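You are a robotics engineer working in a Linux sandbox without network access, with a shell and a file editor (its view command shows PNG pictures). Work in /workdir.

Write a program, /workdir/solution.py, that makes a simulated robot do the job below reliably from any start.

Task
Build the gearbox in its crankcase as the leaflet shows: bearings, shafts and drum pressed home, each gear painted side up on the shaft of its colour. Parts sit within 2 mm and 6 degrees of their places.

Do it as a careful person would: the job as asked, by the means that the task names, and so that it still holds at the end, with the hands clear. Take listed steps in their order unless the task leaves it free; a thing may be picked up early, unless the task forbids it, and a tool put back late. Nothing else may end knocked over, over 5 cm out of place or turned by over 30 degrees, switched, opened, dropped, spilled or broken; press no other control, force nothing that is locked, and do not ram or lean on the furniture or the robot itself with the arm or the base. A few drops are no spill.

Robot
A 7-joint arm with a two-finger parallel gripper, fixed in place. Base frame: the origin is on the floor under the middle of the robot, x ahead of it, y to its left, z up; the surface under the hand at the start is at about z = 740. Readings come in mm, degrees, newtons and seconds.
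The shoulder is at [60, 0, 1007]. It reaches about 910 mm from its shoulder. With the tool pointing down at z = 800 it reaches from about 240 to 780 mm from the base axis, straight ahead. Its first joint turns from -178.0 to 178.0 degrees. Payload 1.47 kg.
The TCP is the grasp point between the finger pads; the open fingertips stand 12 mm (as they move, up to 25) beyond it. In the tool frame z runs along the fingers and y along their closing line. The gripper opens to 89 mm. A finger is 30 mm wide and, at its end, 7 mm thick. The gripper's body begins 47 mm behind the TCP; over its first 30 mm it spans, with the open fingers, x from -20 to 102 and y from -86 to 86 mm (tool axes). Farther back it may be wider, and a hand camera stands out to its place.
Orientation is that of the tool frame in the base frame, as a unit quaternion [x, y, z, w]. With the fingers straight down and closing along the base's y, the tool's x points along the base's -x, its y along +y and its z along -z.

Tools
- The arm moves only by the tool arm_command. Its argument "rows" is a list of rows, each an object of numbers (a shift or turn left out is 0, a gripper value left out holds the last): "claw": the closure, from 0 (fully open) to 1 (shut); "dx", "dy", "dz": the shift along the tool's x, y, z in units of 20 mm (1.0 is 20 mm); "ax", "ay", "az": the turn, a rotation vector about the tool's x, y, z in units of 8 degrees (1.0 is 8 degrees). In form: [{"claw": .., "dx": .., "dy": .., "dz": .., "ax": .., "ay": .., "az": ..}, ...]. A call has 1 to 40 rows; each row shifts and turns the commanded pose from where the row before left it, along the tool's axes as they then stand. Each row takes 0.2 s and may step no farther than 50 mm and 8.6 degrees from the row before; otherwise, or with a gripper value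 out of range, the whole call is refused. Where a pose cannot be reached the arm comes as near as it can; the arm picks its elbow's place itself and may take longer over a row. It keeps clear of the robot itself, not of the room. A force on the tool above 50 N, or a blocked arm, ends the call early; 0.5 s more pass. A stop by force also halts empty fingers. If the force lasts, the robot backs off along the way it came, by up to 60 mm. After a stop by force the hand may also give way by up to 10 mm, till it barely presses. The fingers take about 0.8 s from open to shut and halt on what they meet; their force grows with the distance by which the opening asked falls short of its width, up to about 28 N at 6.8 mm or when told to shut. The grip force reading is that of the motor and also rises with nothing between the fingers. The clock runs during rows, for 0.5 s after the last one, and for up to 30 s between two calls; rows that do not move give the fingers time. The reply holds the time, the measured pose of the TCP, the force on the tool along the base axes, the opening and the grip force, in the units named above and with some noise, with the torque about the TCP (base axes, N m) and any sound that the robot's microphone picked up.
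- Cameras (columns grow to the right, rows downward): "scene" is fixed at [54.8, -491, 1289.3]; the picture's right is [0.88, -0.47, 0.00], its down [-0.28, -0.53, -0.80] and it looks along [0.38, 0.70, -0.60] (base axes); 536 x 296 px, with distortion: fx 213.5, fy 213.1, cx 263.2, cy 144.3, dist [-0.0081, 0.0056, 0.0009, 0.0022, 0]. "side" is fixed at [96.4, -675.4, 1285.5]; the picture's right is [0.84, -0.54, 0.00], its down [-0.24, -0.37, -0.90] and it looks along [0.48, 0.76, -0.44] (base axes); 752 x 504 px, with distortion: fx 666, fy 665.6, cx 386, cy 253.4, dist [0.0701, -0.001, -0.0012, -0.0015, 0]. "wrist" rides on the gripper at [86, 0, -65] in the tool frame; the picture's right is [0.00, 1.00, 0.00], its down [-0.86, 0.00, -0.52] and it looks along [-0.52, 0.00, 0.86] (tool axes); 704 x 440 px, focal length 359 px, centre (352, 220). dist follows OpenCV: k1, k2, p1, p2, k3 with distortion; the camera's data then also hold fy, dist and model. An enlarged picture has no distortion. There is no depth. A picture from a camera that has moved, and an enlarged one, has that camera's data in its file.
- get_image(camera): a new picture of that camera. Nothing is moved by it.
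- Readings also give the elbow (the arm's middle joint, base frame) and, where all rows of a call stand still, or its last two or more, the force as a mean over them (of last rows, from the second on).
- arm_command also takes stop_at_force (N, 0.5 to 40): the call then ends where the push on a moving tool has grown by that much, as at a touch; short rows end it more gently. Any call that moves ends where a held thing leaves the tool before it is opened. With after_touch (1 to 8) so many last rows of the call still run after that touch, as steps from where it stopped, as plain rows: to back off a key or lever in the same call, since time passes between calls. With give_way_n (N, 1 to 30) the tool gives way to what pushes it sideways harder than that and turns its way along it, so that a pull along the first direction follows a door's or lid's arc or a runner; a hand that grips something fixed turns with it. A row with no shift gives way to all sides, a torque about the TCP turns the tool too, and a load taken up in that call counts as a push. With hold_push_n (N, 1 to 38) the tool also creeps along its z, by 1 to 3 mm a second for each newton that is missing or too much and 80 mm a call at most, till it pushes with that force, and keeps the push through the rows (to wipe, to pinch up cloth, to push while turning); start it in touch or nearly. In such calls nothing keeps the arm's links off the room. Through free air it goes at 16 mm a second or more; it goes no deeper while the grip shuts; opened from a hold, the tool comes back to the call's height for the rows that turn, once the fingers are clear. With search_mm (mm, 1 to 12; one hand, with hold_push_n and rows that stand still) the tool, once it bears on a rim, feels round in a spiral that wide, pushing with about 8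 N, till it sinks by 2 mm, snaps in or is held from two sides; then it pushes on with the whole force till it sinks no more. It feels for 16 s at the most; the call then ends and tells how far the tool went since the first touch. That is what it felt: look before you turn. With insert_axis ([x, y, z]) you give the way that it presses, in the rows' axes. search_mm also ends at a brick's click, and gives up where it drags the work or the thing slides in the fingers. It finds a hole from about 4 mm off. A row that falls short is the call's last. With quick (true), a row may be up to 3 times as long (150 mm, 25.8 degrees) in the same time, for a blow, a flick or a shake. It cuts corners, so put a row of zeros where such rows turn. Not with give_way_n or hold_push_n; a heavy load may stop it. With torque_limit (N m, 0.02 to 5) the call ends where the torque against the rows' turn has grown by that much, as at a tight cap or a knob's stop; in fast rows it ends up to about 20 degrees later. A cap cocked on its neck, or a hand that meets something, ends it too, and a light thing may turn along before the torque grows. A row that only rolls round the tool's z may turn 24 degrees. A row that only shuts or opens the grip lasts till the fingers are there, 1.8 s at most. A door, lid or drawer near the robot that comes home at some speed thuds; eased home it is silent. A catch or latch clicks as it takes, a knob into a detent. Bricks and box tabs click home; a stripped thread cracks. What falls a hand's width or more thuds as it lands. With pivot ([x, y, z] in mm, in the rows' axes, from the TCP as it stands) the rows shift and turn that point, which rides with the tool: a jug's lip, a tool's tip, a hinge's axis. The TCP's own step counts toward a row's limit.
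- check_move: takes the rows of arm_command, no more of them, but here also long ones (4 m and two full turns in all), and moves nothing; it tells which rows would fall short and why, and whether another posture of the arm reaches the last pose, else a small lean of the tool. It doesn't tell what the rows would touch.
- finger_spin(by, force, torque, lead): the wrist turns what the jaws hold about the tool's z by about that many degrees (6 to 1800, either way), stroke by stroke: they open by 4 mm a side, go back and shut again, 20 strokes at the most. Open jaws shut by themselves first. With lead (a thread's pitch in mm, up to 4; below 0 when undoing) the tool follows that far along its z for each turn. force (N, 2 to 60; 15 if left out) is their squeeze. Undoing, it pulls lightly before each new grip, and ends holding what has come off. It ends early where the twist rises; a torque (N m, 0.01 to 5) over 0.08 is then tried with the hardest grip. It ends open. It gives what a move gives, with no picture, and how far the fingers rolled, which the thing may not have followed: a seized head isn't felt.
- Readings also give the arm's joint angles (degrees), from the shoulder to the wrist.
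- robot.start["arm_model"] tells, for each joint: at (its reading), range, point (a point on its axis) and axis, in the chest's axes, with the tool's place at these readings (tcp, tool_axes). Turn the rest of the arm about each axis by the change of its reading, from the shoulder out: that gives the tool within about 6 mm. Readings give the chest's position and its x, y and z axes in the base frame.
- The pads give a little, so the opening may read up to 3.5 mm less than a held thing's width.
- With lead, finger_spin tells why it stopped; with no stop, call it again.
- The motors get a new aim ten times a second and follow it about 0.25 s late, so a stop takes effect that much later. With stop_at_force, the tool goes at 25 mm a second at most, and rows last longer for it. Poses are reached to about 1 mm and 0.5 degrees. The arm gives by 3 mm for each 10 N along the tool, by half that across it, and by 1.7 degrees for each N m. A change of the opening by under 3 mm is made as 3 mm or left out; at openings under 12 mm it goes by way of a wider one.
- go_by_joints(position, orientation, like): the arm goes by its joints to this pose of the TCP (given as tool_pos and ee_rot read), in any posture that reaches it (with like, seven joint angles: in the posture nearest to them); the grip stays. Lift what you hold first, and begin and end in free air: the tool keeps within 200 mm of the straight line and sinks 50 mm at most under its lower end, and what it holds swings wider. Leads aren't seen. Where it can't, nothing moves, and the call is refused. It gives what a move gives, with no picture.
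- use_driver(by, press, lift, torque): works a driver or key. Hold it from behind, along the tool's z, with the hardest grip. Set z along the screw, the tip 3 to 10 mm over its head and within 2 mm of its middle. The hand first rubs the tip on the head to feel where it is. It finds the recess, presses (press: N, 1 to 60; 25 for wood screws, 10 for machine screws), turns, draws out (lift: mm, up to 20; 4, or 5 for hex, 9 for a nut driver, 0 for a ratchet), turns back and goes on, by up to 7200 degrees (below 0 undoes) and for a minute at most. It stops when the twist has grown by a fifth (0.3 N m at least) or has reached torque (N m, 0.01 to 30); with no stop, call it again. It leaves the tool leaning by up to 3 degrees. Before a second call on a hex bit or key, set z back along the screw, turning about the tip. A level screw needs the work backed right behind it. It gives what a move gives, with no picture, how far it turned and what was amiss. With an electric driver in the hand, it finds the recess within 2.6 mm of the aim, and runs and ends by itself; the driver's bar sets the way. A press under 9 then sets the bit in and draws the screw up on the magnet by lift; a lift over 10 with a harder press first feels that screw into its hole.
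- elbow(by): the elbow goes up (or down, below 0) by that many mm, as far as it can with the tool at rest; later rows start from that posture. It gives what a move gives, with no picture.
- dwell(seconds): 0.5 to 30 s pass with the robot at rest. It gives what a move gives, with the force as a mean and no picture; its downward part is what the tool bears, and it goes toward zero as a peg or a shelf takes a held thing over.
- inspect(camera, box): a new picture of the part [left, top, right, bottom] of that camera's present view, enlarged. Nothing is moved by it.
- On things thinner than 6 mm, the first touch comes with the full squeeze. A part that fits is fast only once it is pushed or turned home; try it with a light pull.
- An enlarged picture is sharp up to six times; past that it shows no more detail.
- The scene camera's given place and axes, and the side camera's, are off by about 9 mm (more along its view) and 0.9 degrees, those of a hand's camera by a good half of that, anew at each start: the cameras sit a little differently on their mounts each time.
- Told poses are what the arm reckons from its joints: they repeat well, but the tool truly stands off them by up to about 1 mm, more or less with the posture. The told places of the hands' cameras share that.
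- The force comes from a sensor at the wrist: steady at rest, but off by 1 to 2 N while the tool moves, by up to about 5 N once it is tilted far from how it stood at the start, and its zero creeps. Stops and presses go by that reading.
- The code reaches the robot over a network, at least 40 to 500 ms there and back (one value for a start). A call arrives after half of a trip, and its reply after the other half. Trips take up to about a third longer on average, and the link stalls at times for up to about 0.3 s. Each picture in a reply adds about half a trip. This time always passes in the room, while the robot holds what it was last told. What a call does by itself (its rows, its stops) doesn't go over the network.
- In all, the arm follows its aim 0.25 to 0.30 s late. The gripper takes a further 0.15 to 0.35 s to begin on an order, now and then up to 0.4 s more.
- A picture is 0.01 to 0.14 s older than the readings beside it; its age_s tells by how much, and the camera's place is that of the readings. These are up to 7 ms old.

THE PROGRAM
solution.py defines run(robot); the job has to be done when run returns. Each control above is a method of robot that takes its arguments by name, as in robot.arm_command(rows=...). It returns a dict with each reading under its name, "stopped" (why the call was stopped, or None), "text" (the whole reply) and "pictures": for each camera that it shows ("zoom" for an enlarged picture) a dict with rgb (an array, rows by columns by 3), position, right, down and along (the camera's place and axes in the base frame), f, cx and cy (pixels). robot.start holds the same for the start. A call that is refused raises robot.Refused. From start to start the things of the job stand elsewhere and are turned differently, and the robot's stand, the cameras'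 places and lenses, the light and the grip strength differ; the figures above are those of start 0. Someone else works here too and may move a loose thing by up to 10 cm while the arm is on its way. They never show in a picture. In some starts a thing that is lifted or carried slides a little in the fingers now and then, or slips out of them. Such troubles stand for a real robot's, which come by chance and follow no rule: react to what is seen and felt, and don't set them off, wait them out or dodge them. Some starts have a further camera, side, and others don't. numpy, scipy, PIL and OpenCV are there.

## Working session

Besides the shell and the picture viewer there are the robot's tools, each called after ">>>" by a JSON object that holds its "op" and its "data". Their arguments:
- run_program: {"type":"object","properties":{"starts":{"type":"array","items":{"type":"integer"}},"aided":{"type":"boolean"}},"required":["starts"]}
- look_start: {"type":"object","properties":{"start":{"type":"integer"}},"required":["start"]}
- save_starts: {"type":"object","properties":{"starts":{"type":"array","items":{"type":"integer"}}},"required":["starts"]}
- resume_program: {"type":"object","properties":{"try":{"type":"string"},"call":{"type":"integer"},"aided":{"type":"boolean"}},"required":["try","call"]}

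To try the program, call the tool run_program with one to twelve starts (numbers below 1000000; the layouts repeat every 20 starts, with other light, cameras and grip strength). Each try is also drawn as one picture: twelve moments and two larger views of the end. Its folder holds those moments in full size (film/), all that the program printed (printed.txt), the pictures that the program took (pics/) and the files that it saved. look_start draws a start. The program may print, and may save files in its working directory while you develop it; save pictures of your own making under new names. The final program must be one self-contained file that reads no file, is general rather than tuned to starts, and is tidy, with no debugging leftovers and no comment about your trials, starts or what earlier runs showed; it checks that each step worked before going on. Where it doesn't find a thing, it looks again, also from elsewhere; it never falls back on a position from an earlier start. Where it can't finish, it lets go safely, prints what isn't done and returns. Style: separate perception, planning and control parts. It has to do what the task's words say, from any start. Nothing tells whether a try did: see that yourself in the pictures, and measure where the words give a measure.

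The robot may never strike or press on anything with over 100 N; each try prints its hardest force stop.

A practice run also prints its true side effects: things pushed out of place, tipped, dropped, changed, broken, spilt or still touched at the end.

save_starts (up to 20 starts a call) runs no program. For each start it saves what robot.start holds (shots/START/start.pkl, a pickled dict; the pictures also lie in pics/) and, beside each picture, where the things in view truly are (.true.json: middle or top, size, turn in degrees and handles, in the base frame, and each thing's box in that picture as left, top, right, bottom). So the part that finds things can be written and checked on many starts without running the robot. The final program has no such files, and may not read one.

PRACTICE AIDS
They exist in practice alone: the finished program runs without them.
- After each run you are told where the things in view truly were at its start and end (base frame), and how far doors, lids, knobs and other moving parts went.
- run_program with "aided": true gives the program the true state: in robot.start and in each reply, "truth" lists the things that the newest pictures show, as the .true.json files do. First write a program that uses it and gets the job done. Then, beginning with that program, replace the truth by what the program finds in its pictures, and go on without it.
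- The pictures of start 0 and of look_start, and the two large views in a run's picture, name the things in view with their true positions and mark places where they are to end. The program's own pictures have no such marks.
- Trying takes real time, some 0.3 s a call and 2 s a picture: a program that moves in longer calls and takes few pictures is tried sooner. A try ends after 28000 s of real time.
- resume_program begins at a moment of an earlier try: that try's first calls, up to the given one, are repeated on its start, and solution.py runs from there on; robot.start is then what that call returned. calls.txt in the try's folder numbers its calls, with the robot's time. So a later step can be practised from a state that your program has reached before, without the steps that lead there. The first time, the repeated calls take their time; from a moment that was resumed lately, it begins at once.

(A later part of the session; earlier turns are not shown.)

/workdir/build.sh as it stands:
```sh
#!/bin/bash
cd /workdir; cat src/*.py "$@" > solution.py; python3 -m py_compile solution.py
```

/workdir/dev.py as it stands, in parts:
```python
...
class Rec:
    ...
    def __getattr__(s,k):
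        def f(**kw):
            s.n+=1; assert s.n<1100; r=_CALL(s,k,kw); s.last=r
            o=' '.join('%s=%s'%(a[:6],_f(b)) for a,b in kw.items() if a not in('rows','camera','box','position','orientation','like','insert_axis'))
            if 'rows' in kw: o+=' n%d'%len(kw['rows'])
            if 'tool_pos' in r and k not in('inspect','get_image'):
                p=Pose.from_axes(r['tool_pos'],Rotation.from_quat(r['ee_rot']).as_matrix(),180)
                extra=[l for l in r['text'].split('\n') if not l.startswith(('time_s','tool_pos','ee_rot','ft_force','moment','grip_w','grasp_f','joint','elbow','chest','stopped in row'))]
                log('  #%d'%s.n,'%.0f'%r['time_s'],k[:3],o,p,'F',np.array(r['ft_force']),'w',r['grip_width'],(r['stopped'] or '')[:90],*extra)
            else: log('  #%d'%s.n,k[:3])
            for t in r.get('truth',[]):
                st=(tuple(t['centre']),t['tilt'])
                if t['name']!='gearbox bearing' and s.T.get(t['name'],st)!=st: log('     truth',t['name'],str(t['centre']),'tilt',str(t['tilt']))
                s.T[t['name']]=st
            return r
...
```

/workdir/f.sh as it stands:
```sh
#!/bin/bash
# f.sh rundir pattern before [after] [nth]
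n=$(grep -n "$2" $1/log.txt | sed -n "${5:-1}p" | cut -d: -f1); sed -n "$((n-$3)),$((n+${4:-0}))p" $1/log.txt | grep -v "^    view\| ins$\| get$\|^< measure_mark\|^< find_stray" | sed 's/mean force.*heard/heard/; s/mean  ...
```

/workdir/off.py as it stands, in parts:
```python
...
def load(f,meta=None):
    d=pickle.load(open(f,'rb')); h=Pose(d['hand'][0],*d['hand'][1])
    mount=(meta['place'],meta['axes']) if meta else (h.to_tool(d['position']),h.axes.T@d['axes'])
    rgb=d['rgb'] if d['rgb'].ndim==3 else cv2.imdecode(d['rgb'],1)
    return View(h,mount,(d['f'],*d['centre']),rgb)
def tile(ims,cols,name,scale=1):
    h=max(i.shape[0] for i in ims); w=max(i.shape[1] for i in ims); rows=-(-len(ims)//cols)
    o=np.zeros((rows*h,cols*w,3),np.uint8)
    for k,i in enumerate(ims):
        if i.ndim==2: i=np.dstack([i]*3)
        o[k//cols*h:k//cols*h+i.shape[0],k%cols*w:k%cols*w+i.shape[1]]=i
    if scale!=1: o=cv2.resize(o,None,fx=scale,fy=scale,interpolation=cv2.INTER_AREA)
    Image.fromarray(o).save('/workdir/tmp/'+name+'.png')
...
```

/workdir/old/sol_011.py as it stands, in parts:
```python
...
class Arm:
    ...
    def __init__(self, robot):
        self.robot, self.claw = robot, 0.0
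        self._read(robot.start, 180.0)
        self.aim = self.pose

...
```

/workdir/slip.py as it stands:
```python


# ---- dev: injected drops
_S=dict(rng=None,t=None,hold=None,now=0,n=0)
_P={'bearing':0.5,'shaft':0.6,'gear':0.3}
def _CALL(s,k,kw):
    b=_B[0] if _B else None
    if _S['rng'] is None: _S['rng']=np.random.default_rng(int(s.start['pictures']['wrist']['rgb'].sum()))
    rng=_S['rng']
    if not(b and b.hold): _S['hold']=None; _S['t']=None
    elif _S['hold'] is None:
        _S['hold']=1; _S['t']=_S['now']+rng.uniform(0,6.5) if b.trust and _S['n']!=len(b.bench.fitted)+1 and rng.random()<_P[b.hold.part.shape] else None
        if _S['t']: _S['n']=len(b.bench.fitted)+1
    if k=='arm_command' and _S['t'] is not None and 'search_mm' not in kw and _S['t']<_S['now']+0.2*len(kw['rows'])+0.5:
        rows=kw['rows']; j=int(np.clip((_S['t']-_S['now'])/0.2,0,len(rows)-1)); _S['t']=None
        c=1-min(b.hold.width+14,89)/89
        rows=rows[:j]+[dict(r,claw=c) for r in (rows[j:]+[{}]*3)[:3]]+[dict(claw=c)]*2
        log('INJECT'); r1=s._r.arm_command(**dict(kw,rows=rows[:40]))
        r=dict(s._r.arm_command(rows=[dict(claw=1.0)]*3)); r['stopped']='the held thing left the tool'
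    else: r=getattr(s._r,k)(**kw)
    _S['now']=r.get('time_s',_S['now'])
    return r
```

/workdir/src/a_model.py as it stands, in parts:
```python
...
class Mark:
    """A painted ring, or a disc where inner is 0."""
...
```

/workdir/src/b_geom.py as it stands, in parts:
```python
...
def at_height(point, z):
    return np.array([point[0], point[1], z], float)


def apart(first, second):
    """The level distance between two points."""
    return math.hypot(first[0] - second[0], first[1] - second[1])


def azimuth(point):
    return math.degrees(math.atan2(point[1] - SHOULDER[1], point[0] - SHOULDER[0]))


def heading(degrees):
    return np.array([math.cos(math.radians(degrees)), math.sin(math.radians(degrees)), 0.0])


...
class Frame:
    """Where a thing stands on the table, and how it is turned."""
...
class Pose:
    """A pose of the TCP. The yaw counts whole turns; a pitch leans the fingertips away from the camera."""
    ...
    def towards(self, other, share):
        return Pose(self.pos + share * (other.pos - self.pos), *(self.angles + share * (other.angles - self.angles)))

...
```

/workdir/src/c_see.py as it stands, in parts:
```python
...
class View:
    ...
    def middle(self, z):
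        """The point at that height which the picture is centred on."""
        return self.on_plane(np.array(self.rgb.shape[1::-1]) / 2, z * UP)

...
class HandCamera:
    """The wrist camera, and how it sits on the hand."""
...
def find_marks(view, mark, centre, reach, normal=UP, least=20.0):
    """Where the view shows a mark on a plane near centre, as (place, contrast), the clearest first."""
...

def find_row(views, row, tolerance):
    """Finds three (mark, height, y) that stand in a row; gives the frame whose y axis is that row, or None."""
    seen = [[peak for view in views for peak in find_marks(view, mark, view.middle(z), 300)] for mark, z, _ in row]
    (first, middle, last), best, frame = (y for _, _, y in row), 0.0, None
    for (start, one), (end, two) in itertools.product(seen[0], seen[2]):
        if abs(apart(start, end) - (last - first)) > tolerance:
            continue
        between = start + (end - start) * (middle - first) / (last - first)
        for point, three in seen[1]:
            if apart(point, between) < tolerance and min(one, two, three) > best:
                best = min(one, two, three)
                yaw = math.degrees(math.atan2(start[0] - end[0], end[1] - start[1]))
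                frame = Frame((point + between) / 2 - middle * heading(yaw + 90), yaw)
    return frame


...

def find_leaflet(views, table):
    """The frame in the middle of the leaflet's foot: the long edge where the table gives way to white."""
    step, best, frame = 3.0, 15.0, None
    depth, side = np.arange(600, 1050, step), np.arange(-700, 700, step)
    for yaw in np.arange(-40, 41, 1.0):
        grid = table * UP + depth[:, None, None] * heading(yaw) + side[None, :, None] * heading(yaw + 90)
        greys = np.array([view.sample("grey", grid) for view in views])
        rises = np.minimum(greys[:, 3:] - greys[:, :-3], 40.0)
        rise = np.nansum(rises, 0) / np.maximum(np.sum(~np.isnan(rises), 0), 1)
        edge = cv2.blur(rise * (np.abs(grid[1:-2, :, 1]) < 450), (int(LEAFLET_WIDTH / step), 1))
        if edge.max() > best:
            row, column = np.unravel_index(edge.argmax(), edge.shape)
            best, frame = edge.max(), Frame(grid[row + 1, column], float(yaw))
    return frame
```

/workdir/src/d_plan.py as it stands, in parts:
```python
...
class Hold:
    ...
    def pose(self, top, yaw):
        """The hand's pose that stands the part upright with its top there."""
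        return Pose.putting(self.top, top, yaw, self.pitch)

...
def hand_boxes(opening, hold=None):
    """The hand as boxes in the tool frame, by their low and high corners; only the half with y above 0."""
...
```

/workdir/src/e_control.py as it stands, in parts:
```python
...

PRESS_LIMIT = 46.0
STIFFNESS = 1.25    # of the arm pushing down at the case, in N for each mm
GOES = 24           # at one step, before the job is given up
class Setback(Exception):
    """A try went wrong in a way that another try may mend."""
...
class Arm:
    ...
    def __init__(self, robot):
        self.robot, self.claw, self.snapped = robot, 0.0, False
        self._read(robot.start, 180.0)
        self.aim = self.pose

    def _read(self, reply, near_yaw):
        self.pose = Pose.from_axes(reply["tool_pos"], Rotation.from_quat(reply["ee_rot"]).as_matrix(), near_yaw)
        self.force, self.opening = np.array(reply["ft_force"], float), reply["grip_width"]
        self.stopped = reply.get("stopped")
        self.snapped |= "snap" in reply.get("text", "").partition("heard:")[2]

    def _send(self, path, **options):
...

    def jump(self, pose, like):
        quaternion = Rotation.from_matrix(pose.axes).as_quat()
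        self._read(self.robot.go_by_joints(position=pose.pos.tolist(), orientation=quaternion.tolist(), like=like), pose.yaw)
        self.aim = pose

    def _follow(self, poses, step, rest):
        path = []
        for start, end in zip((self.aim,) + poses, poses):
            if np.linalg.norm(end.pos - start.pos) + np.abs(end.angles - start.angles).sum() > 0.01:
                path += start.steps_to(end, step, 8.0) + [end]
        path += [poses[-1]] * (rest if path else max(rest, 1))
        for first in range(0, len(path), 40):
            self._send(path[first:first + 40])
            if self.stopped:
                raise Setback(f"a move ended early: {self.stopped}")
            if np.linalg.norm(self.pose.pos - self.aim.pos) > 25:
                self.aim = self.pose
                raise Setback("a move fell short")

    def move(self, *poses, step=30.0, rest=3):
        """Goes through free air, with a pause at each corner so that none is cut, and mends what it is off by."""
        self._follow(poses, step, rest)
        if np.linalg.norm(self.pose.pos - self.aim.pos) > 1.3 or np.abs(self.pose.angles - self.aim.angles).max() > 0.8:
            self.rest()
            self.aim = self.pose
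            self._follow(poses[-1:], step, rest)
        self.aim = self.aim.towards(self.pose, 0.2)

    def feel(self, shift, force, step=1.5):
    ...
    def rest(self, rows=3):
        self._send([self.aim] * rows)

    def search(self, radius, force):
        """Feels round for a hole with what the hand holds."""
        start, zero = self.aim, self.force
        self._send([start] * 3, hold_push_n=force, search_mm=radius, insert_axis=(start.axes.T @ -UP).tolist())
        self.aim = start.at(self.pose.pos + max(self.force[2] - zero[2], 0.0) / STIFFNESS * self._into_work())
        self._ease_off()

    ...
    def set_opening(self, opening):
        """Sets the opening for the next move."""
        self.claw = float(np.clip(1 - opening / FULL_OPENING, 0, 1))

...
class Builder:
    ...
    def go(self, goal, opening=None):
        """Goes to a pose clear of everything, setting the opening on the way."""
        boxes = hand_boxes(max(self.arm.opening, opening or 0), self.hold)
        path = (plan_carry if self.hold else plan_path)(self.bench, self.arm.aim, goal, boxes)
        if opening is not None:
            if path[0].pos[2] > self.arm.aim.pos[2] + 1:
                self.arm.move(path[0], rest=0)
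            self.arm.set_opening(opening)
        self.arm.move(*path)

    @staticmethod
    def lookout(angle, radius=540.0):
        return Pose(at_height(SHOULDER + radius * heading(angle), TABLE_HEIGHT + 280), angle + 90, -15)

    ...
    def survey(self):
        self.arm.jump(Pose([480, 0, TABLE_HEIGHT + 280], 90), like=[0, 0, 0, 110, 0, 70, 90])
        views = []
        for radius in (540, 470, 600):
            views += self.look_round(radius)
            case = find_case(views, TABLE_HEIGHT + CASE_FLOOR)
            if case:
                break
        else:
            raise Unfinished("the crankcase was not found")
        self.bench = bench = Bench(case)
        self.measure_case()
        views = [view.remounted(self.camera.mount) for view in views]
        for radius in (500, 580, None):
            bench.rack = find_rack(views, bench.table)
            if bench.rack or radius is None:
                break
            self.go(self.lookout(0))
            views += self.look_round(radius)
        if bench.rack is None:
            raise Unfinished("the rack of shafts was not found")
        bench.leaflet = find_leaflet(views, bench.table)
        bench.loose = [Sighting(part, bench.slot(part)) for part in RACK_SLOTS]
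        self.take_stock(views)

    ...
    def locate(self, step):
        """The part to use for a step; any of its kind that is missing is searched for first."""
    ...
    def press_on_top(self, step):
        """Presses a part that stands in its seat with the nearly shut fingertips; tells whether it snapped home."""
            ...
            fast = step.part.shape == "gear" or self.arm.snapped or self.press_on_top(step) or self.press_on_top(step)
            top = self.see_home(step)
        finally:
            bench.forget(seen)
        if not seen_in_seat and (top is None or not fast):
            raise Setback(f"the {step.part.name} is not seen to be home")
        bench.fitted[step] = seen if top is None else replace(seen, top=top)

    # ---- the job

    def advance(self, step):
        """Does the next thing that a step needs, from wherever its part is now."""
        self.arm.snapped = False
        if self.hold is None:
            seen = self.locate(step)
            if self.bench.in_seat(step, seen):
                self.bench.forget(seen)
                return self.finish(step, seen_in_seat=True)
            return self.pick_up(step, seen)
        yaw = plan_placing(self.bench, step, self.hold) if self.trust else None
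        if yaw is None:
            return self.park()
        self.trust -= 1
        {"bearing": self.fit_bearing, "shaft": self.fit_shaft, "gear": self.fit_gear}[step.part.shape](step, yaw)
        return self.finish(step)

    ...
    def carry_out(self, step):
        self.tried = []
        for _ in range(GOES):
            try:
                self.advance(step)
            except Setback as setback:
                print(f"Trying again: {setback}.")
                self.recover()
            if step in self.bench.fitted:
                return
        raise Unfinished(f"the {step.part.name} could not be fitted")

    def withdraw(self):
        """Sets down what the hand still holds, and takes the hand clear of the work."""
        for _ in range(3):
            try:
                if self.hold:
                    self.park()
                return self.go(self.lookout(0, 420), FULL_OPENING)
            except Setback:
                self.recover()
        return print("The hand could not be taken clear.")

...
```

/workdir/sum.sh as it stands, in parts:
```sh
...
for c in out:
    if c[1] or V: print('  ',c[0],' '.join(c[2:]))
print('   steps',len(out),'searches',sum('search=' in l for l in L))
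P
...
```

```bash
cd /workdir && python3 - <<'E'
p='src/e_control.py'; s=open(p).read()
s=s.replace('''        self.robot, self.claw, self.snapped = robot, 0.0, False
''','''        self.robot, self.claw = robot, 0.0
        self.snapped = self.popped = False      # whether a press fit was heard to take, or to let go
''')
s=s.replace('''        self.stopped = reply.get("stopped")
        self.snapped |= "snap" in reply.get("text", "").partition("heard:")[2]
''','''        self.stopped, heard = reply.get("stopped"), reply.get("text", "").partition("heard:")[2]
        self.swivel = reply["joint angles"][0] - azimuth(self.pose.pos)
        self.snapped |= "snap" in heard
        self.popped |= "pop" in heard
''')
s=s.replace('''    def jump(self, pose, like):
        quaternion = Rotation.from_matrix(pose.axes).as_quat()
        self._read(self.robot.go_by_joints(position=pose.pos.tolist(), orientation=quaternion.tolist(), like=like), pose.yaw)
        self.aim = pose
''','''    def straighten(self):
        """Goes by its joints to the pose of rest, with the elbow straight over the hand."""
        quaternion = Rotation.from_matrix(REST.axes).as_quat().tolist()
        self._read(self.robot.go_by_joints(position=REST.pos.tolist(), orientation=quaternion, like=REST_JOINTS), REST.yaw)
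        self.aim = REST
''')
s=s.replace('''self.arm.jump(Pose([480, 0, TABLE_HEIGHT + 280], 90), like=[0, 0, 0, 110, 0, 70, 90])''','self.arm.straighten()')
s=s.replace('''PRESS_LIMIT = 46.0
''','''REST = Pose([480, 0, TABLE_HEIGHT + 280], 90)
REST_JOINTS = [0, -11, 0, 120, 0, 71, 90]
PRESS_LIMIT = 46.0
''')
s=s.replace("return self.go(self.lookout(0, 420), FULL_OPENING)","return self.go(REST, FULL_OPENING)")
s=s.replace('''        if np.linalg.norm(self.pose.pos - self.aim.pos) > 1.3 or np.abs(self.pose.angles - self.aim.angles).max() > 0.8:
            self.rest()
            self.aim = self.pose
            self._follow(poses[-1:], step, rest)
        self.aim = self.aim.towards(self.pose, 0.2)
''','''        if self._is_off(1.3, 0.8):
            self.rest()
            self.aim = self.pose
            self._follow(poses[-1:], step, max(rest, 2))
            if self._is_off(4, 3):
                raise Setback("a move fell short")
        self.aim = self.aim.towards(self.pose, 0.2)

    def _is_off(self, length, angle):
        return np.linalg.norm(self.pose.pos - self.aim.pos) > length or np.abs(self.pose.angles - self.aim.angles).max() > angle
''')
s=s.replace('''            if np.linalg.norm(self.pose.pos - self.aim.pos) > 25:
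                self.aim = self.pose
                raise''','''            if self._is_off(25, 15):
                raise''')
s=s.replace('''        """Goes to a pose clear of everything, setting the opening on the way."""
        boxes = hand_boxes(max(self.arm.opening, opening or 0), self.hold)
        path = (plan_carry if self.hold else plan_path)(self.bench, self.arm.aim, goal, boxes)
        if opening is not None:
            if path[0].pos[2] > self.arm.aim.pos[2] + 1:
                self.arm.move(path[0], rest=0)
            self.arm.set_opening(opening)
        self.arm.move(*path)
''','''        """Goes to a pose clear of everything, setting the opening on the way; an elbow that has wandered is put right first."""
        arm = self.arm
        if goal is not REST and abs(arm.swivel) > (120 if self.hold else 50):
            self.go(REST)
            arm.straighten()
        openings = [arm.opening] if opening is None else np.linspace(arm.opening, opening, 3)
        boxes = np.concatenate([hand_boxes(width, self.hold) for width in openings])
        path = (plan_carry if self.hold else plan_path)(self.bench, arm.aim, goal, boxes)
        if opening is not None:
            if path[0].pos[2] > arm.aim.pos[2] + 1:
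                arm.move(path[0], rest=0)
            arm.set_opening(opening)
        arm.move(*path)
''')
s=s.replace('''    # ---- the job
''','''    def press_again(self):
        """Presses everything home once more, after a press fit was heard to let go."""
        for step in {step.seat: step for step in self.bench.fitted if step.part.shape != "gear"}.values():
            self.arm.snapped = False
            self.press_on_top(step)
        self.arm.popped = False

    # ---- the job
''')
s=s.replace('''        self.arm.snapped = False
        if self.hold is None:
            seen = self.locate(step)''','''        self.arm.snapped = False
        if step in self.bench.fitted:
            return self.press_again()
        if self.hold is None:
            seen = self.locate(step)''')
s=s.replace("            if step in self.bench.fitted:\n                return\n","            if step in self.bench.fitted and not self.arm.popped:\n                return\n")
open(p,'w').write(s)
p='dev.py'; s=open(p).read()
s=s.replace("'w',r['grip_width'],","'w',r['grip_width'],'J%d/%d'%(r['joint angles'][0]-azimuth(p.pos),r['joint angles'][1]),")
open(p,'w').write(s)
s=open('sum.sh').read()
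s=s.replace("sum('search=' in l for l in L))","sum('search=' in l for l in L),'resets',sum(' go_ ' in l for l in L),'J',max(abs(int(x)) for x in re.findall(r' J(-?\\d+)/',' '.join(L))),'reach',sum('out of reach' in l for l in L))")
s=s.replace("print('  ',c[0],' '.join(c[2:]))","print('  ',c[0],(' '.join(c[2:]) if V else re.sub(r'!held thing left tool | d\\([^)]*\\)| p-?0\\.0','',' '+' '.join(c[2:])).replace('TAKE_STOCK','TS'))[:600])")
s=s.replace("    if c[1] or V:","    if c[1] and any(x[0] in '!HPNTR' or 'pop' in x for x in c[2:]) or V:")
open('sum.sh','w').write(s)
E
./build.sh dev.py slip.py; grep -n "def press_again" -B3 -A8 src/e_control.py | head -5; ./f.sh runs/017_start125 "^> fit_gear  yellow37" 0 22 2
```

```text
489-            raise Setback(f"the {step.part.name} is not seen to be home")
490-        bench.fitted[step] = seen if top is None else replace(seen, top=top)
491-
492:    def press_again(self):
493-        """Presses everything home once more, after a press fit was heard to let go."""
> fit_gear  yellow37>yellow 90.01
> hover_over  yellow37>yellow 90.01 78.80
  #242 569  n20 P[633.9,37.2,905][90,0,0.2] F [-0.5,-0.6,-1.9] w 54.90  
> check_hold 
< check_hold None H([0.58,0.3,12.2] p0 q0)
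  #244 571  n5 P[635,38.5,901.5][90,0,0.2] F [-0.2,-0.4,-1.9] w 54.90  
  #245 575 stop_a=8 n25 P[634.9,37.1,867.1][89.9,-0.1,0.1] F [0.4,-2.5,-1.3] w 54.90 r 15: TOUCH
  #246 580 hold_p=8 search=3 n3 P[634.9,36.5,824.2][90,1.1,0] F [-0.6,-1.3,0.2] w 54.90 r 3: it sank and bears again, or is held from two sides
  #247 581  n4 P[635.1,36.4,824.4][90,1.1,0.1] F [-2.5,-1.5,-2.3] w 54.90  
  #248 582 stop_a=8 n1 P[635,36.5,826.9][90,1.1,0] F [-1.1,-0.8,-2.3] w 54.90 
  #249 584  n4 P[635.3,36.6,827][90,1,0] F [-0.3,-0.4,-1.1] w 62.00  
  #250 586  n5 P[635.2,36.1,851.6][90,1.1,0] F [0,-0.2,-0.6] w 62.00  
  #251 587  n3 P[635.2,36.1,851.6][90,1.1,0] F [0,-0.3,-0.7] w 62.00  
  #252 589  n5 P[635.4,36.3,849.8][90,0.1,-0.1] F [-0.1,-0.2,-0.5] w 62.00  
> finish  yellow37>yellow
  #253 591  n7 P[635.9,54.8,869.6][90,0.1,-0.1] F [-0.4,-0.3,-0.6] w 62.00  
< see_home [634.58,36.72,809.9]
> carry_out  yellow32>yellow
```

>>> {"op": "run_program", "data": {"starts": [130,131,132,133,134,135]}}

```text
start 130: the program ran to its end; ended at 1051 s after 465 calls; force stops 0; side effects: none; picture: runs/019_start130/film.png
truly, at the start (base frame, mm): biggest yellow-ringed gear middle [763.0, 345.0, 746.0], turned -88.0 degrees; big yellow-ringed gear middle [519.0, 197.0, 746.0], turned -101.0 degrees; small yellow-ringed gear middle [685.0, 230.0, 746.0], turned -113.0 degrees; smallest yellow-ringed gear middle [645.0, 422.0, 746.0], turned -93.0 degrees; small blue-ringed gear middle [686.0, -216.0, 746.0], turned -96.0 degrees; medium blue-ringed gear middle [539.0, 288.0, 746.0], turned -87.0 degrees; big blue-ringed gear middle [533.0, -8.0, 746.0], turned -59.0 degrees; red-ringed gear middle [506.0, -238.0, 746.0], turned -75.0 degrees; gearbox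 bearing middle [489.0, -129.0, 745.0], turned -58.0 degrees; gearbox bearing middle [564.0, -140.0, 745.0], turned -69.0 degrees; mainshaft middle [740.0, -140.0, 793.0], turned -90.0 degrees; countershaft middle [740.0, -190.0, 787.0], turned -90.0 degrees; kick-start spindle middle [740.0, -240.0, 778.0], turned -90.0 degrees; shift drum middle [740.0, -295.0, 782.0], turned -90.0 degrees
truly, at the end (base frame, mm): biggest yellow-ringed gear middle [635.0, 37.0, 803.0], turned -52.0 degrees; big yellow-ringed gear middle [635.0, 37.0, 815.0], turned -105.0 degrees; small yellow-ringed gear middle [635.0, 38.0, 827.0], turned -123.0 degrees; smallest yellow-ringed gear middle [635.0, 37.0, 839.0], turned -82.0 degrees; small blue-ringed gear middle [635.0, 75.0, 815.0], turned -17.0 degrees; medium blue-ringed gear middle [635.0, 75.0, 827.0], turned -86.0 degrees; big blue-ringed gear middle [635.0, 75.0, 839.0], turned -4.0 degrees; red-ringed gear middle [635.0, -6.0, 803.0], turned -81.0 degrees; gearbox bearing middle [635.0, 37.0, 790.0], turned -73.0 degrees; gearbox bearing middle [635.0, 75.0, 790.0], turned -73.0 degrees; mainshaft middle [635.0, 75.0, 834.0], turned -54.0 degrees; countershaft middle [635.0, 37.0, 828.0], turned -111.0 degrees; kick-start spindle middle [635.0, -6.0, 819.0], turned -172.0 degrees; shift drum middle [643.0, 121.0, 823.0], turned -133.0 degrees
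Trying again: a move ended early: the held thing left the tool.
Trying again: a move ended early: the held thing left the tool.
Trying again: a move ended early: the held thing left the tool.
Trying again: the mainshaft cannot be made out in the fingers.
Trying again: a move ended early: the held thing left the tool.
Trying again: the countershaft cannot be made out in the fingers.
Trying again: a move ended early: the held thing left the tool.
Trying again: a move ended early: the held thing left the tool.
Trying again: a move ended early: stopped in row 15: the held thing left the tool; the commanded pose is now the measured one.
Trying again: the kick-start spindle cannot be made out in the fingers.
Trying again: the kick-start spindle cannot be made out in the fingers.
Trying again: a move ended early: stopped in row 15: the held thing left the tool; the commanded pose is now the measured one.
Trying again: a move ended early: the held thing left the tool.
The gearbox is built.

start 131: the program ran to its end; ended at 861 s after 393 calls; force stops 0; side effects: none; picture: runs/019_start131/film.png
truly, at the start (base frame, mm): biggest yellow-ringed gear middle [792.0, 233.0, 746.0], turned -126.0 degrees; big yellow-ringed gear middle [542.0, 212.0, 746.0], turned -114.0 degrees; small yellow-ringed gear middle [626.0, 259.0, 746.0], turned -96.0 degrees; smallest yellow-ringed gear middle [530.0, 313.0, 746.0], turned -107.0 degrees; small blue-ringed gear middle [597.0, -202.0, 746.0], turned -102.0 degrees; medium blue-ringed gear middle [699.0, 289.0, 746.0], turned -75.0 degrees; big blue-ringed gear middle [644.0, -136.0, 746.0], turned -78.0 degrees; red-ringed gear middle [613.0, -260.0, 746.0], turned -84.0 degrees; gearbox bearing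 middle [517.0, -62.0, 745.0], turned -120.0 degrees; gearbox bearing middle [463.0, -136.0, 745.0], turned -103.0 degrees; mainshaft middle [740.0, -140.0, 793.0], turned -90.0 degrees; countershaft middle [740.0, -190.0, 787.0], turned -90.0 degrees; kick-start spindle middle [740.0, -240.0, 778.0], turned -90.0 degrees; shift drum middle [740.0, -295.0, 782.0], turned -90.0 degrees
truly, at the end (base frame, mm): biggest yellow-ringed gear middle [635.0, 37.0, 803.0], turned -176.0 degrees; big yellow-ringed gear middle [635.0, 37.0, 815.0], turned -114.0 degrees; small yellow-ringed gear middle [635.0, 38.0, 827.0], turned -96.0 degrees; smallest yellow-ringed gear middle [635.0, 37.0, 839.0], turned -105.0 degrees; small blue-ringed gear middle [635.0, 75.0, 815.0], turned -104.0 degrees; medium blue-ringed gear middle [635.0, 75.0, 827.0], turned -75.0 degrees; big blue-ringed gear middle [635.0, 75.0, 839.0], turned -60.0 degrees; red-ringed gear middle [635.0, -5.0, 803.0], turned -83.0 degrees; gearbox bearing middle [635.0, 37.0, 790.0], turned -115.0 degrees; gearbox bearing middle [635.0, 75.0, 790.0], turned -104.0 degrees; mainshaft middle [635.0, 75.0, 834.0], turned -90.0 degrees; countershaft middle [635.0, 37.0, 828.0], turned 140.0 degrees; kick-start spindle middle [635.0, -6.0, 819.0], turned -138.0 degrees; shift drum middle [643.0, 121.0, 823.0], turned -125.0 degrees
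Trying again: a move ended early: the held thing left the tool.
Trying again: a move ended early: the held thing left the tool.
Trying again: the countershaft did not come up in the fingers.
Trying again: a move ended early: the held thing left the tool.
The gearbox is built.

start 132: the program ran to its end; ended at 1130 s after 453 calls; force stops 0; side effects: none; picture: runs/019_start132/film.png
truly, at the start (base frame, mm): biggest yellow-ringed gear middle [775.0, 318.0, 746.0], turned -63.0 degrees; big yellow-ringed gear middle [479.0, 102.0, 746.0], turned -67.0 degrees; small yellow-ringed gear middle [714.0, 224.0, 746.0], turned -121.0 degrees; smallest yellow-ringed gear middle [612.0, 406.0, 746.0], turned -85.0 degrees; small blue-ringed gear middle [585.0, -243.0, 746.0], turned -87.0 degrees; medium blue-ringed gear middle [649.0, 228.0, 746.0], turned -96.0 degrees; big blue-ringed gear middle [757.0, -63.0, 746.0], turned -112.0 degrees; red-ringed gear middle [671.0, -296.0, 746.0], turned -102.0 degrees; gearbox bearing middle [627.0, -133.0, 745.0], turned -78.0 degrees; gearbox bearing middle [473.0, -135.0, 745.0], turned -68.0 degrees; mainshaft middle [740.0, -140.0, 793.0], turned -90.0 degrees; countershaft middle [740.0, -190.0, 787.0], turned -90.0 degrees; kick-start spindle middle [740.0, -240.0, 778.0], turned -90.0 degrees; shift drum middle [740.0, -295.0, 782.0], turned -90.0 degrees
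truly, at the end (base frame, mm): biggest yellow-ringed gear middle [635.0, 38.0, 803.0], turned -38.0 degrees; big yellow-ringed gear middle [635.0, 37.0, 815.0], turned -70.0 degrees; small yellow-ringed gear middle [635.0, 37.0, 827.0], turned -151.0 degrees; smallest yellow-ringed gear middle [635.0, 37.0, 839.0], turned -85.0 degrees; small blue-ringed gear middle [635.0, 75.0, 815.0], turned -86.0 degrees; medium blue-ringed gear middle [635.0, 75.0, 827.0], turned -97.0 degrees; big blue-ringed gear middle [635.0, 75.0, 839.0], turned -125.0 degrees; red-ringed gear middle [635.0, -5.0, 803.0], turned -60.0 degrees; gearbox bearing middle [635.0, 75.0, 790.0], turned -70.0 degrees; gearbox bearing middle [635.0, 37.0, 790.0], turned -64.0 degrees; mainshaft middle [635.0, 75.0, 834.0], turned -90.0 degrees; countershaft middle [635.0, 37.0, 828.0], turned -127.0 degrees; kick-start spindle middle [635.0, -6.0, 819.0], turned -125.0 degrees; shift drum middle [643.0, 121.0, 823.0], turned -124.0 degrees
Trying again: a move ended early: the held thing left the tool.
Trying again: the bearing did not come up in the fingers.
Trying again: a move ended early: the held thing left the tool.
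Trying again: the countershaft cannot be made out in the fingers.
Trying again: a move ended early: stopped in row 5: the held thing left the tool; the commanded pose is now the measured one.
Trying again: a move ended early: the held thing left the tool.
Trying again: a move ended early: the held thing left the tool.
Trying again: a move ended early: stopped in row 13: the held thing left the tool; the commanded pose is now the measured one.
Trying again: a move ended early: stopped in row 7: the held thing left the tool; the commanded pose is now the measured one.
The gearbox is built.

start 133: the program ran to its end; ended at 883 s after 400 calls; force stops 0; side effects: none; picture: runs/019_start133/film.png
truly, at the start (base frame, mm): biggest yellow-ringed gear middle [677.0, 318.0, 746.0], turned -101.0 degrees; big yellow-ringed gear middle [484.0, 224.0, 746.0], turned -111.0 degrees; small yellow-ringed gear middle [691.0, 225.0, 746.0], turned -107.0 degrees; smallest yellow-ringed gear middle [644.0, 404.0, 746.0], turned -105.0 degrees; small blue-ringed gear middle [610.0, -237.0, 746.0], turned -62.0 degrees; medium blue-ringed gear middle [573.0, 209.0, 746.0], turned -107.0 degrees; big blue-ringed gear middle [661.0, -104.0, 746.0], turned -64.0 degrees; red-ringed gear middle [675.0, -312.0, 746.0], turned -81.0 degrees; gearbox bearing middle [584.0, -139.0, 745.0], turned -98.0 degrees; gearbox bearing middle [535.0, -208.0, 745.0], turned -73.0 degrees; mainshaft middle [740.0, -140.0, 793.0], turned -90.0 degrees; countershaft middle [740.0, -190.0, 787.0], turned -90.0 degrees; kick-start spindle middle [740.0, -240.0, 778.0], turned -90.0 degrees; shift drum middle [740.0, -295.0, 782.0], turned -90.0 degrees
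truly, at the end (base frame, mm): biggest yellow-ringed gear middle [635.0, 37.0, 803.0], turned -102.0 degrees; big yellow-ringed gear middle [635.0, 37.0, 815.0], turned -120.0 degrees; small yellow-ringed gear middle [635.0, 37.0, 827.0], turned -106.0 degrees; smallest yellow-ringed gear middle [635.0, 38.0, 839.0], turned -105.0 degrees; small blue-ringed gear middle [635.0, 75.0, 815.0], turned -64.0 degrees; medium blue-ringed gear middle [635.0, 75.0, 827.0], turned -106.0 degrees; big blue-ringed gear middle [635.0, 75.0, 839.0], turned -65.0 degrees; red-ringed gear middle [635.0, -5.0, 803.0], turned -34.0 degrees; gearbox bearing middle [635.0, 75.0, 790.0], turned -98.0 degrees; gearbox bearing middle [635.0, 37.0, 790.0], turned -74.0 degrees; mainshaft middle [635.0, 75.0, 834.0], turned -44.0 degrees; countershaft middle [635.0, 37.0, 828.0], turned -132.0 degrees; kick-start spindle middle [635.0, -6.0, 819.0], turned -153.0 degrees; shift drum middle [643.0, 121.0, 823.0], turned 174.0 degrees
Trying again: a move ended early: the held thing left the tool.
Trying again: a move ended early: the held thing left the tool.
Trying again: a move ended early: the held thing left the tool.
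Trying again: a move ended early: the held thing left the tool.
Trying again: the kick-start spindle cannot be made out in the fingers.
Trying again: a move ended early: the held thing left the tool.
The gearbox is built.

start 134: the program ran to its end; ended at 48 s after 37 calls; force stops 0; side effects: none; picture: runs/019_start134/film.png
truly, at the start (base frame, mm): biggest yellow-ringed gear middle [687.0, 376.0, 746.0], turned -80.0 degrees; big yellow-ringed gear middle [546.0, 205.0, 746.0], turned -88.0 degrees; small yellow-ringed gear middle [631.0, 240.0, 746.0], turned -113.0 degrees; smallest yellow-ringed gear middle [528.0, 283.0, 746.0], turned -77.0 degrees; small blue-ringed gear middle [541.0, -122.0, 746.0], turned -80.0 degrees; medium blue-ringed gear middle [596.0, 318.0, 746.0], turned -74.0 degrees; big blue-ringed gear middle [536.0, -50.0, 746.0], turned -82.0 degrees; red-ringed gear middle [562.0, -308.0, 746.0], turned -83.0 degrees; gearbox bearing middle [714.0, -30.0, 745.0], turned -89.0 degrees; gearbox bearing middle [505.0, -199.0, 745.0], turned -53.0 degrees; mainshaft middle [740.0, -140.0, 793.0], turned -90.0 degrees; countershaft middle [740.0, -190.0, 787.0], turned -90.0 degrees; kick-start spindle middle [740.0, -240.0, 778.0], turned -90.0 degrees; shift drum middle [740.0, -295.0, 782.0], turned -90.0 degrees
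truly, at the end (base frame, mm): biggest yellow-ringed gear middle [687.0, 376.0, 746.0], turned -80.0 degrees; big yellow-ringed gear middle [546.0, 205.0, 746.0], turned -88.0 degrees; small yellow-ringed gear middle [631.0, 240.0, 746.0], turned -113.0 degrees; smallest yellow-ringed gear middle [528.0, 283.0, 746.0], turned -77.0 degrees; small blue-ringed gear middle [541.0, -122.0, 746.0], turned -80.0 degrees; medium blue-ringed gear middle [596.0, 318.0, 746.0], turned -74.0 degrees; big blue-ringed gear middle [536.0, -50.0, 746.0], turned -82.0 degrees; red-ringed gear middle [562.0, -308.0, 746.0], turned -83.0 degrees; gearbox bearing middle [714.0, -30.0, 745.0], turned -89.0 degrees; gearbox bearing middle [505.0, -199.0, 745.0], turned -53.0 degrees; mainshaft middle [740.0, -140.0, 793.0], turned -90.0 degrees; countershaft middle [740.0, -190.0, 787.0], turned -90.0 degrees; kick-start spindle middle [740.0, -240.0, 778.0], turned -90.0 degrees; shift drum middle [740.0, -295.0, 782.0], turned -90.0 degrees
Stopped: the crankcase was not found. Not fitted: bearing, bearing, mainshaft, countershaft, yellow gear with 37 teeth, yellow gear with 32 teeth, yellow gear with 28 teeth, yellow gear with 24 teeth, blue gear with 18 teeth, blue gear with 22 teeth, blue gear with 26 teeth, kick-start spindle, red gear with 20 teeth, shift drum.

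start 135: the program ran to its end; ended at 1417 s after 606 calls; force stops 0; side effects: none; picture: runs/019_start135/film.png
truly, at the start (base frame, mm): biggest yellow-ringed gear middle [715.0, 366.0, 746.0], turned -94.0 degrees; big yellow-ringed gear middle [465.0, 144.0, 746.0], turned -91.0 degrees; small yellow-ringed gear middle [657.0, 235.0, 746.0], turned -118.0 degrees; smallest yellow-ringed gear middle [509.0, 379.0, 746.0], turned -96.0 degrees; small blue-ringed gear middle [667.0, -197.0, 746.0], turned -84.0 degrees; medium blue-ringed gear middle [489.0, 203.0, 746.0], turned -75.0 degrees; big blue-ringed gear middle [643.0, -116.0, 746.0], turned -65.0 degrees; red-ringed gear middle [653.0, -317.0, 746.0], turned -77.0 degrees; gearbox bearing middle [535.0, -98.0, 745.0], turned -116.0 degrees; gearbox bearing middle [562.0, -200.0, 745.0], turned -88.0 degrees; mainshaft middle [740.0, -140.0, 793.0], turned -90.0 degrees; countershaft middle [740.0, -190.0, 787.0], turned -90.0 degrees; kick-start spindle middle [740.0, -240.0, 778.0], turned -90.0 degrees; shift drum middle [740.0, -295.0, 782.0], turned -90.0 degrees
truly, at the end (base frame, mm): biggest yellow-ringed gear middle [635.0, 37.0, 803.0], turned -50.0 degrees; big yellow-ringed gear middle [635.0, 37.0, 815.0], turned -90.0 degrees; small yellow-ringed gear middle [635.0, 38.0, 827.0], turned -117.0 degrees; smallest yellow-ringed gear middle [635.0, 38.0, 839.0], turned -102.0 degrees; small blue-ringed gear middle [635.0, 75.0, 815.0], turned -56.0 degrees; medium blue-ringed gear middle [635.0, 75.0, 827.0], turned 115.0 degrees; big blue-ringed gear middle [635.0, 75.0, 839.0], turned -65.0 degrees; red-ringed gear middle [635.0, -6.0, 803.0],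 turned -59.0 degrees; gearbox bearing middle [635.0, 75.0, 790.0], turned -116.0 degrees; gearbox bearing middle [635.0, 37.0, 790.0], turned -92.0 degrees; mainshaft middle [635.0, 75.0, 834.0], turned -90.0 degrees; countershaft middle [635.0, 37.0, 828.0], turned -132.0 degrees; kick-start spindle middle [635.0, -6.0, 819.0], turned -153.0 degrees; shift drum middle [643.0, 121.0, 823.0], turned -130.0 degrees; leaflet middle [890.0, 29.0, 873.0], turned -82.0 degrees
Trying again: a move ended early: the held thing left the tool.
Trying again: a move ended early: the held thing left the tool.
Trying again: a move ended early: the held thing left the tool.
Trying again: the yellow gear with 32 teeth did not come up in the fingers.
Trying again: a move ended early: the held thing left the tool.
Trying again: a move ended early: the held thing left the tool.
Trying again: a move ended early: stopped in row 14: the held thing left the tool; the commanded pose is now the measured one.
Trying again: a move ended early: stopped in row 9: the held thing left the tool; the commanded pose is now the measured one.
Trying again: a move ended early: stopped in row 9: the held thing left the tool; the commanded pose is now the measured one.
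Trying again: the kick-start spindle cannot be made out in the fingers.
Trying again: the kick-start spindle cannot be made out in the fingers.
Trying again: a move ended early: the held thing left the tool.
The gearbox is built.
```

```bash
cd /workdir && ./sum.sh runs/019_*
```

```text
== runs/019_start130
   bearing>blue  INJ HUNT X[634,74,790] 0.93 ax[-0.05,-0.05,1.0] snap@24.3
   bearing>yellow  INJ HUNT X[635,36,790] 0.93 snap@29.6
   mainshaft>blue  INJ !mainshaft cannot be made out in  PARK snap@22.7
   countershaft>yellow  p-2.0 INJ !countershaft cannot be made out in  PARK snap@20.6
   yellow28>yellow  INJ HUNT
   blue26>blue  INJ HUNT X[531,0.7,745] 0.92
   kick-start spindle>red  p-4.0 thud@-0.5 !stopped in row 15: held thing left tool; commanded HUNT X[606,-89,747] 0.88 ax[-1.0,-0.05,-0.08] RESCUE p94.7 PARK p33.7 !kick-start spindle cannot be made out in  PARK snap@21.5
   red20>red  thud@-0.5 !stopped in row 15: held thing left tool; commanded HUNT X[605,-85,744] 0.91 ax[-0.06,0.05,1.0] INJ HUNT
   steps 14 searches 1 resets 2 J 71 reach 0
== runs/019_start131
   bearing>yellow  INJ HUNT X[634,36,791] 0.94 snap@18.4
   countershaft>yellow  p-2.0 INJ HUNT X[617,-70,748] 0.73 ax[-0.93,-0.35,-0.02] RESCUE p90.9 PARK !countershaft did not come up in  HUNT X[487,-91,748] 0.81 ax[-0.28,-0.96,-0.03] RESCUE p91.6 PARK p32.3 snap@22.8
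   yellow37>yellow  p-14.0 INJ HUNT X[756,184,746] 0.90 p-4.0
   steps 14 searches 2 resets 2 J 140 reach 0
== runs/019_start132
   bearing>blue  INJ HUNT X[634,74,791] 0.94 snap@24.3
   bearing>yellow  !bearing did not come up in  HUNT X[520,-91,744] 0.96 snap@29.7
   countershaft>yellow  p-2.0 INJ !countershaft cannot be made out in  PARK snap@20.2
   yellow37>yellow  p20.0 !stopped in row 5: held thing left tool; commanded  HUNT X[767,291,746] 0.79 ax[0.03,0.06,1.0] p16.0 INJ HUNT
   kick-start spindle>red  p-4.0 INJ HUNT X[697,-57,747] 0.83 ax[0.9,0.42,-0.05] RESCUE p-93.0 PARK p-61.2 !stopped in row 13: held thing left tool; commanded HUNT X[571,-228,748] 0.84 ax[0.45,0.89,-0.05] RESCUE p92.9 PARK !stopped in row 7: held thing left tool; commanded  HUNT X[527,-303,748] 0.85 ax[0.5,0.86,-0.06] RESCUE p93.2 PARK p33.7 snap@21.6
   steps 14 searches 0 resets 1 J 50 reach 0
== runs/019_start133
   bearing>blue  INJ HUNT X[634,74,790] 0.94 snap@20.4
   mainshaft>blue  INJ HUNT X[661,114,799] 0.72 ax[-0.09,0.99,0.07] RESCUE p-54.2 PARK snap@21.6
   yellow32>yellow  INJ HUNT
   kick-start spindle>red  p-4.0 INJ !kick-start spindle cannot be made out in  PARK snap@21.2
   shift drum>drum  p-10.0 INJ HUNT X[585,205,757] 0.72 ax[-0.2,0.98,0.01] RESCUE p-89.3 PARK p-57.0 snap@18.1
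   steps 14 searches 4 resets 2 J 143 reach 0
== runs/019_start134
< survey RAISED Unfinished('the crankcase was not found')
   steps 0 searches 0 resets 1 J 24 reach 0
== runs/019_start135
   bearing>yellow  INJ HUNT X[634,37,790] 0.93 snap@29.2
   mainshaft>blue  INJ HUNT X[714,-86,788] 0.64 TS X[714,-86,788] 0.65 snap@11.8
   yellow37>yellow  p12.0 INJ HUNT X[709,304,745] 0.89 p2.0
   yellow32>yellow  !yellow  did not come up in  HUNT X[418,210,745] 0.86 ax[-0.01,0.05,1.0]
   yellow28>yellow  INJ HUNT X[657,225,745] 0.90 ax[-0.07,-0.02,1.0] search[-0.6,0.3,-0.5]
   yellow24>yellow  INJ HUNT X[553,225,746] 0.89 ax[-0.05,0.01,1.0]
   blue18>blue  thud@-0.6 !stopped in row 14: held thing left tool; commanded HUNT X[649,-71,745] 0.89 ax[0.02,-0.05,1.0] p4.0
   blue22>blue  thud@-0.3 !stopped in row 9: held thing left tool; commanded  HUNT X[556,184,745] 0.91 ax[-0.05,0.04,-1.0] RESCUE p-180.0 PARK p-147.0 p-57.0 thud@-0.5 !stopped in row 9: held thing left tool; commanded  HUNT X[512,125,746] 0.89 ax[-0.04,0.09,1.0]
   kick-start spindle>red  p-4.0 !kick-start spindle cannot be made out in  PARK snap@20.5
   shift drum>drum  p-10.0 INJ HUNT X[643,120,825] 0.59 TS X[801,20,758] 0.55 ax[-0.01,-0.97,0.24] TS X[643,120,825] 0.61 TS X[811,-63,764] 0.51 ax[0.24,-0.94,-0.25] snap@16.5
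   steps 14 searches 1 resets 3 J 62 reach 0
```

```bash
cd /workdir && cat > t5.py <<'E'
exec(open('off.py').read())
fs=sorted(glob.glob('runs/019_start134/v*.pkl')); vs=[load(f) for f in fs]
print(len(vs))
for v in vs[:6]:
    out=[]
    for c,y in CASE_DOTS.items():
        t=np.array([602.3,37.3+y,785]); p=find_marks(v,Mark(c,0,DOT_RADIUS),t,25,least=3)[:1]
        out.append((c,[(a[:2].round(1).tolist(),round(float(b))) for a,b in p]))
    print(out)
ims=[vs[2].rgb]
for d,k in (('runs/019_start130',0),('runs/019_start135',0)):
    L=open(d+'/log.txt').read().split('\n')
    idx=[i for i,l in enumerate(L) if l.startswith('< check_hold RAISED') and 'spindle' in l]
    n=[l for l in L[:idx[0]] if l.startswith('    view')][-1].split()[1]
    f=glob.glob(d+'/v%03d_*'%int(n))[0]; print(f); ims.append(load(f).rgb)
ims.append(vs[3].rgb)
tile(ims,2,'a',0.75)
E
python3 t5.py; grep -h -o " #[0-9]* .*P\[[^ ]* .*J-\?[0-9]*/-\?[0-9]*" runs/019_start131/log.txt | awk '{j=$NF; split(substr(j,2),a,"/"); if ((a[1]-p)>25||(p-a[1])>25) print prev "\n" $0; p=a[1]; prev=$0}' | sed 's/F \[[^ ]* //' | cut -c1-120 | head -12
```

```text
18
[('red', []), ('yellow', []), ('blue', [])]
[('red', [([604.3, 7.8], 46)]), ('yellow', [([604.3, 53.3], 39)]), ('blue', [([604.3, 93.5], 53)])]
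[('red', [([601.5, -2.6], 62)]), ('yellow', [([601.5, 42.9], 49)]), ('blue', [([601.5, 82.7], 68)])]
[('red', []), ('yellow', [([602.3, 32.9], 59)]), ('blue', [([602.3, 72.3], 81)])]
[('red', []), ('yellow', []), ('blue', [])]
[('red', []), ('yellow', []), ('blue', [])]
runs/019_start130/v081_check_hold.pkl
runs/019_start135/v117_check_hold.pkl
 #74 152 arm  n18 P[632.4,45.0,905.9][270.0,-8.0,0.1] w 88.70 J-42/31
 #76 164 arm  n32 P[634.3,36.5,834.9][89.9,0.2,0.0] w 7.10 J-12/29
 #130 283 arm  n4 P[451.7,-130.9,789.5][258.1,-1.6,-0.0] w 19.00 J-43/11
 #131 288 arm  n19 P[460.4,-91.1,770.9][257.8,-60.5,-0.4] w 19.00 J-78/51
 #137 298 arm stop_a=25 n7 P[460.2,-90.4,797.1][258.6,-60.7,0.5] w 22.80 J-80/48
 #138 307 arm  n40 P[480.7,0.6,1020.0][90.2,-0.2,0.4] w 22.80 J-140/13
 #139 308 arm  n2 P[480.6,0.6,1020.0][90.2,-0.2,0.4] w 22.80 J-140/13
 #140 312 go_  P[479.8,-0.0,1020.1][90.2,0.1,0.1] w 22.80 J-1/-11
 #156 357 arm  n4 P[462.4,-78.9,767.9][258.0,-1.1,0.0] w 22.80 J19/12
 #157 361 arm  n17 P[460.0,-90.7,771.1][258.2,-60.5,0.5] w 22.80 J-16/32
 #161 367 arm stop_a=15 n7 P[460.4,-90.5,794.3][257.5,-60.3,-0.5] w 16.70 J-16/29
 #162 372 arm  n21 P[465.3,-67.1,811.3][258.0,32.2,-0.2] w 16.70 J16/11
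```

View /workdir/tmp/a.png

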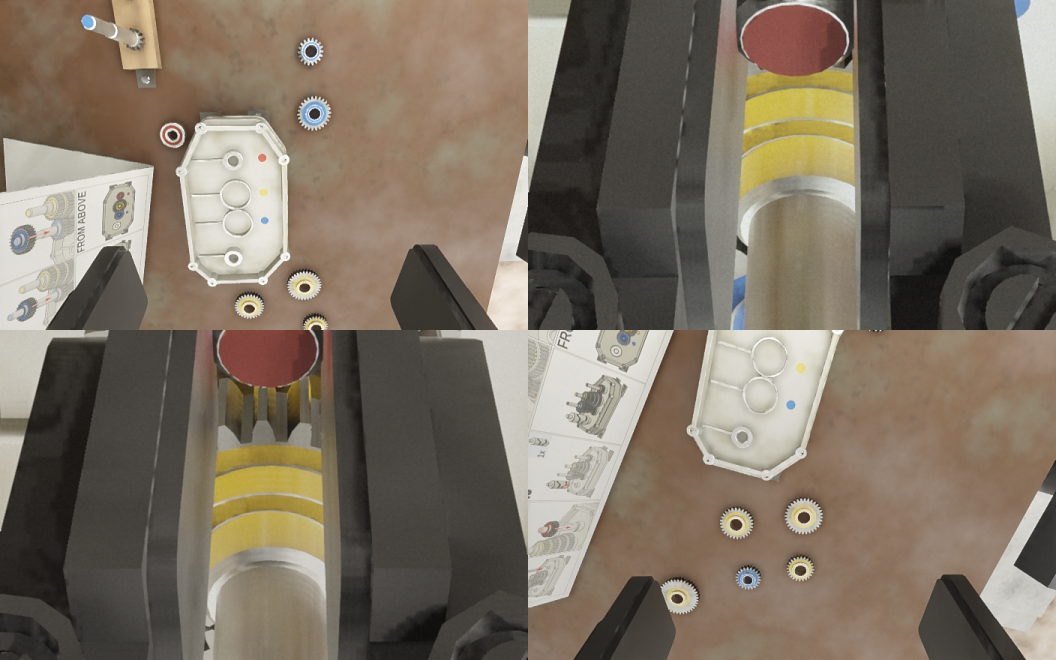

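```bash
cd /workdir && python3 - <<'E'
p='src/c_see.py'; s=open(p).read()
a=s.index("def find_row("); b=s.index("def find_leaflet(")
s=s[:a]+'''def find_row(views, row, stretch):
    """Finds three (mark, height, y) in a row that may seem longer or shorter by a share.

    Gives their contrast, and the frame whose y axis is that row or None.
    """
    seen = [[peak for view in views for peak in find_marks(view, mark, view.middle(z), 300, least=12.0)] for mark, z, _ in row]
    (first, middle, last), best, frame = (y for _, _, y in row), 0.0, None
    for (start, one), (end, two) in itertools.product(seen[0], seen[2]):
        if abs(apart(start, end) / (last - first) - 1) > stretch:
            continue
        between = start + (end - start) * (middle - first) / (last - first)
        for point, three in seen[1]:
            if apart(point, between) < 3.0 and min(one, two, three) > best:
                best = min(one, two, three)
                yaw = math.degrees(math.atan2(start[0] - end[0], end[1] - start[1]))
                frame = Frame((point + between) / 2 - middle * heading(yaw + 90), yaw)
    return best, frame


def find_case(views, floor):
    """The case, as a camera that is not yet calibrated shows it, or None."""
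    row = [(Mark(colour, 0, DOT_RADIUS), floor, y) for colour, y in CASE_DOTS.items()]
    return max((find_row([view], row, 0.13) for view in views), key=lambda found: found[0])[1]


def find_rack(views, table):
    row = [(part.mark, table + RACK_FOOT + part.height, RACK_SLOTS[part]) for part in (SPINDLE, COUNTERSHAFT, MAINSHAFT)]
    frame = find_row(views, row, 0.035)[1]
    return frame and Frame(at_height(frame.origin, table), frame.yaw)


'''+s[b:]
open(p,'w').write(s)
p='src/e_control.py'; s=open(p).read()
s=s.replace('''(120 if self.hold else 50):
            self.go(REST)
            arm.straighten()
''','''(120 if self.hold else 40):
            try:
                self.go(REST)
            finally:
                if np.linalg.norm(arm.pose.pos - REST.pos) < 120:
                    arm.straighten()
''')
open(p,'w').write(s)
E
cat > t5.py <<'E'
exec(open('off.py').read())
import re
from multiprocessing import Pool
def one(d):
    cv2.setNumThreads(1)
    fs=sorted(glob.glob(d+'/v*_survey.pkl'))[:6]
    if len(fs)<6: return None
    vs=[load(f) for f in fs]
    row=[(Mark(c,0,DOT_RADIUS),785.,y) for c,y in CASE_DOTS.items()]
    R=[find_row([v],row,0.13) for v in vs]; t=np.array([602.3,37.3])
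    good=[r for r in R if r[1] and apart(r[1].origin,t)<35]; bad=[r[0] for r in R if r[1] and apart(r[1].origin,t)>=35]
    b=max(good,key=lambda r:r[0]) if good else (0,None)
    L=open(d+'/log.txt').read(); m=re.search(r'< measure_case .*\) (\[.*\])',L)
    return d.split('start')[1],round(b[0]),round(max(bad,default=0)),round(apart(b[1].origin,t)) if good else -1,(np.array(eval(m[1]))-HandCamera.NOMINAL[0]).round().astype(int).tolist() if m else None
with Pool(2) as p: R=[r for r in p.map(one,sorted(glob.glob('runs/01[1-9]_*'))) if r]
print(len(R),'contrast',sorted(r[1] for r in R)[:8],'false',sorted(r[2] for r in R)[-6:],'err',sorted(r[3] for r in R)[-6:])
M=np.array([r[4] for r in R if r[4]]); print(M.std(0),M.min(0),M.max(0))
E
python3 t5.py
```

```text
51 contrast [26, 38, 38, 39, 39, 40, 40, 40] false [0, 0, 0, 0, 0, 0] err [9, 9, 10, 10, 11, 11]
[3.72481128 2.77190642 4.90237896] [-7 -4 -8] [ 9  9 12]
```

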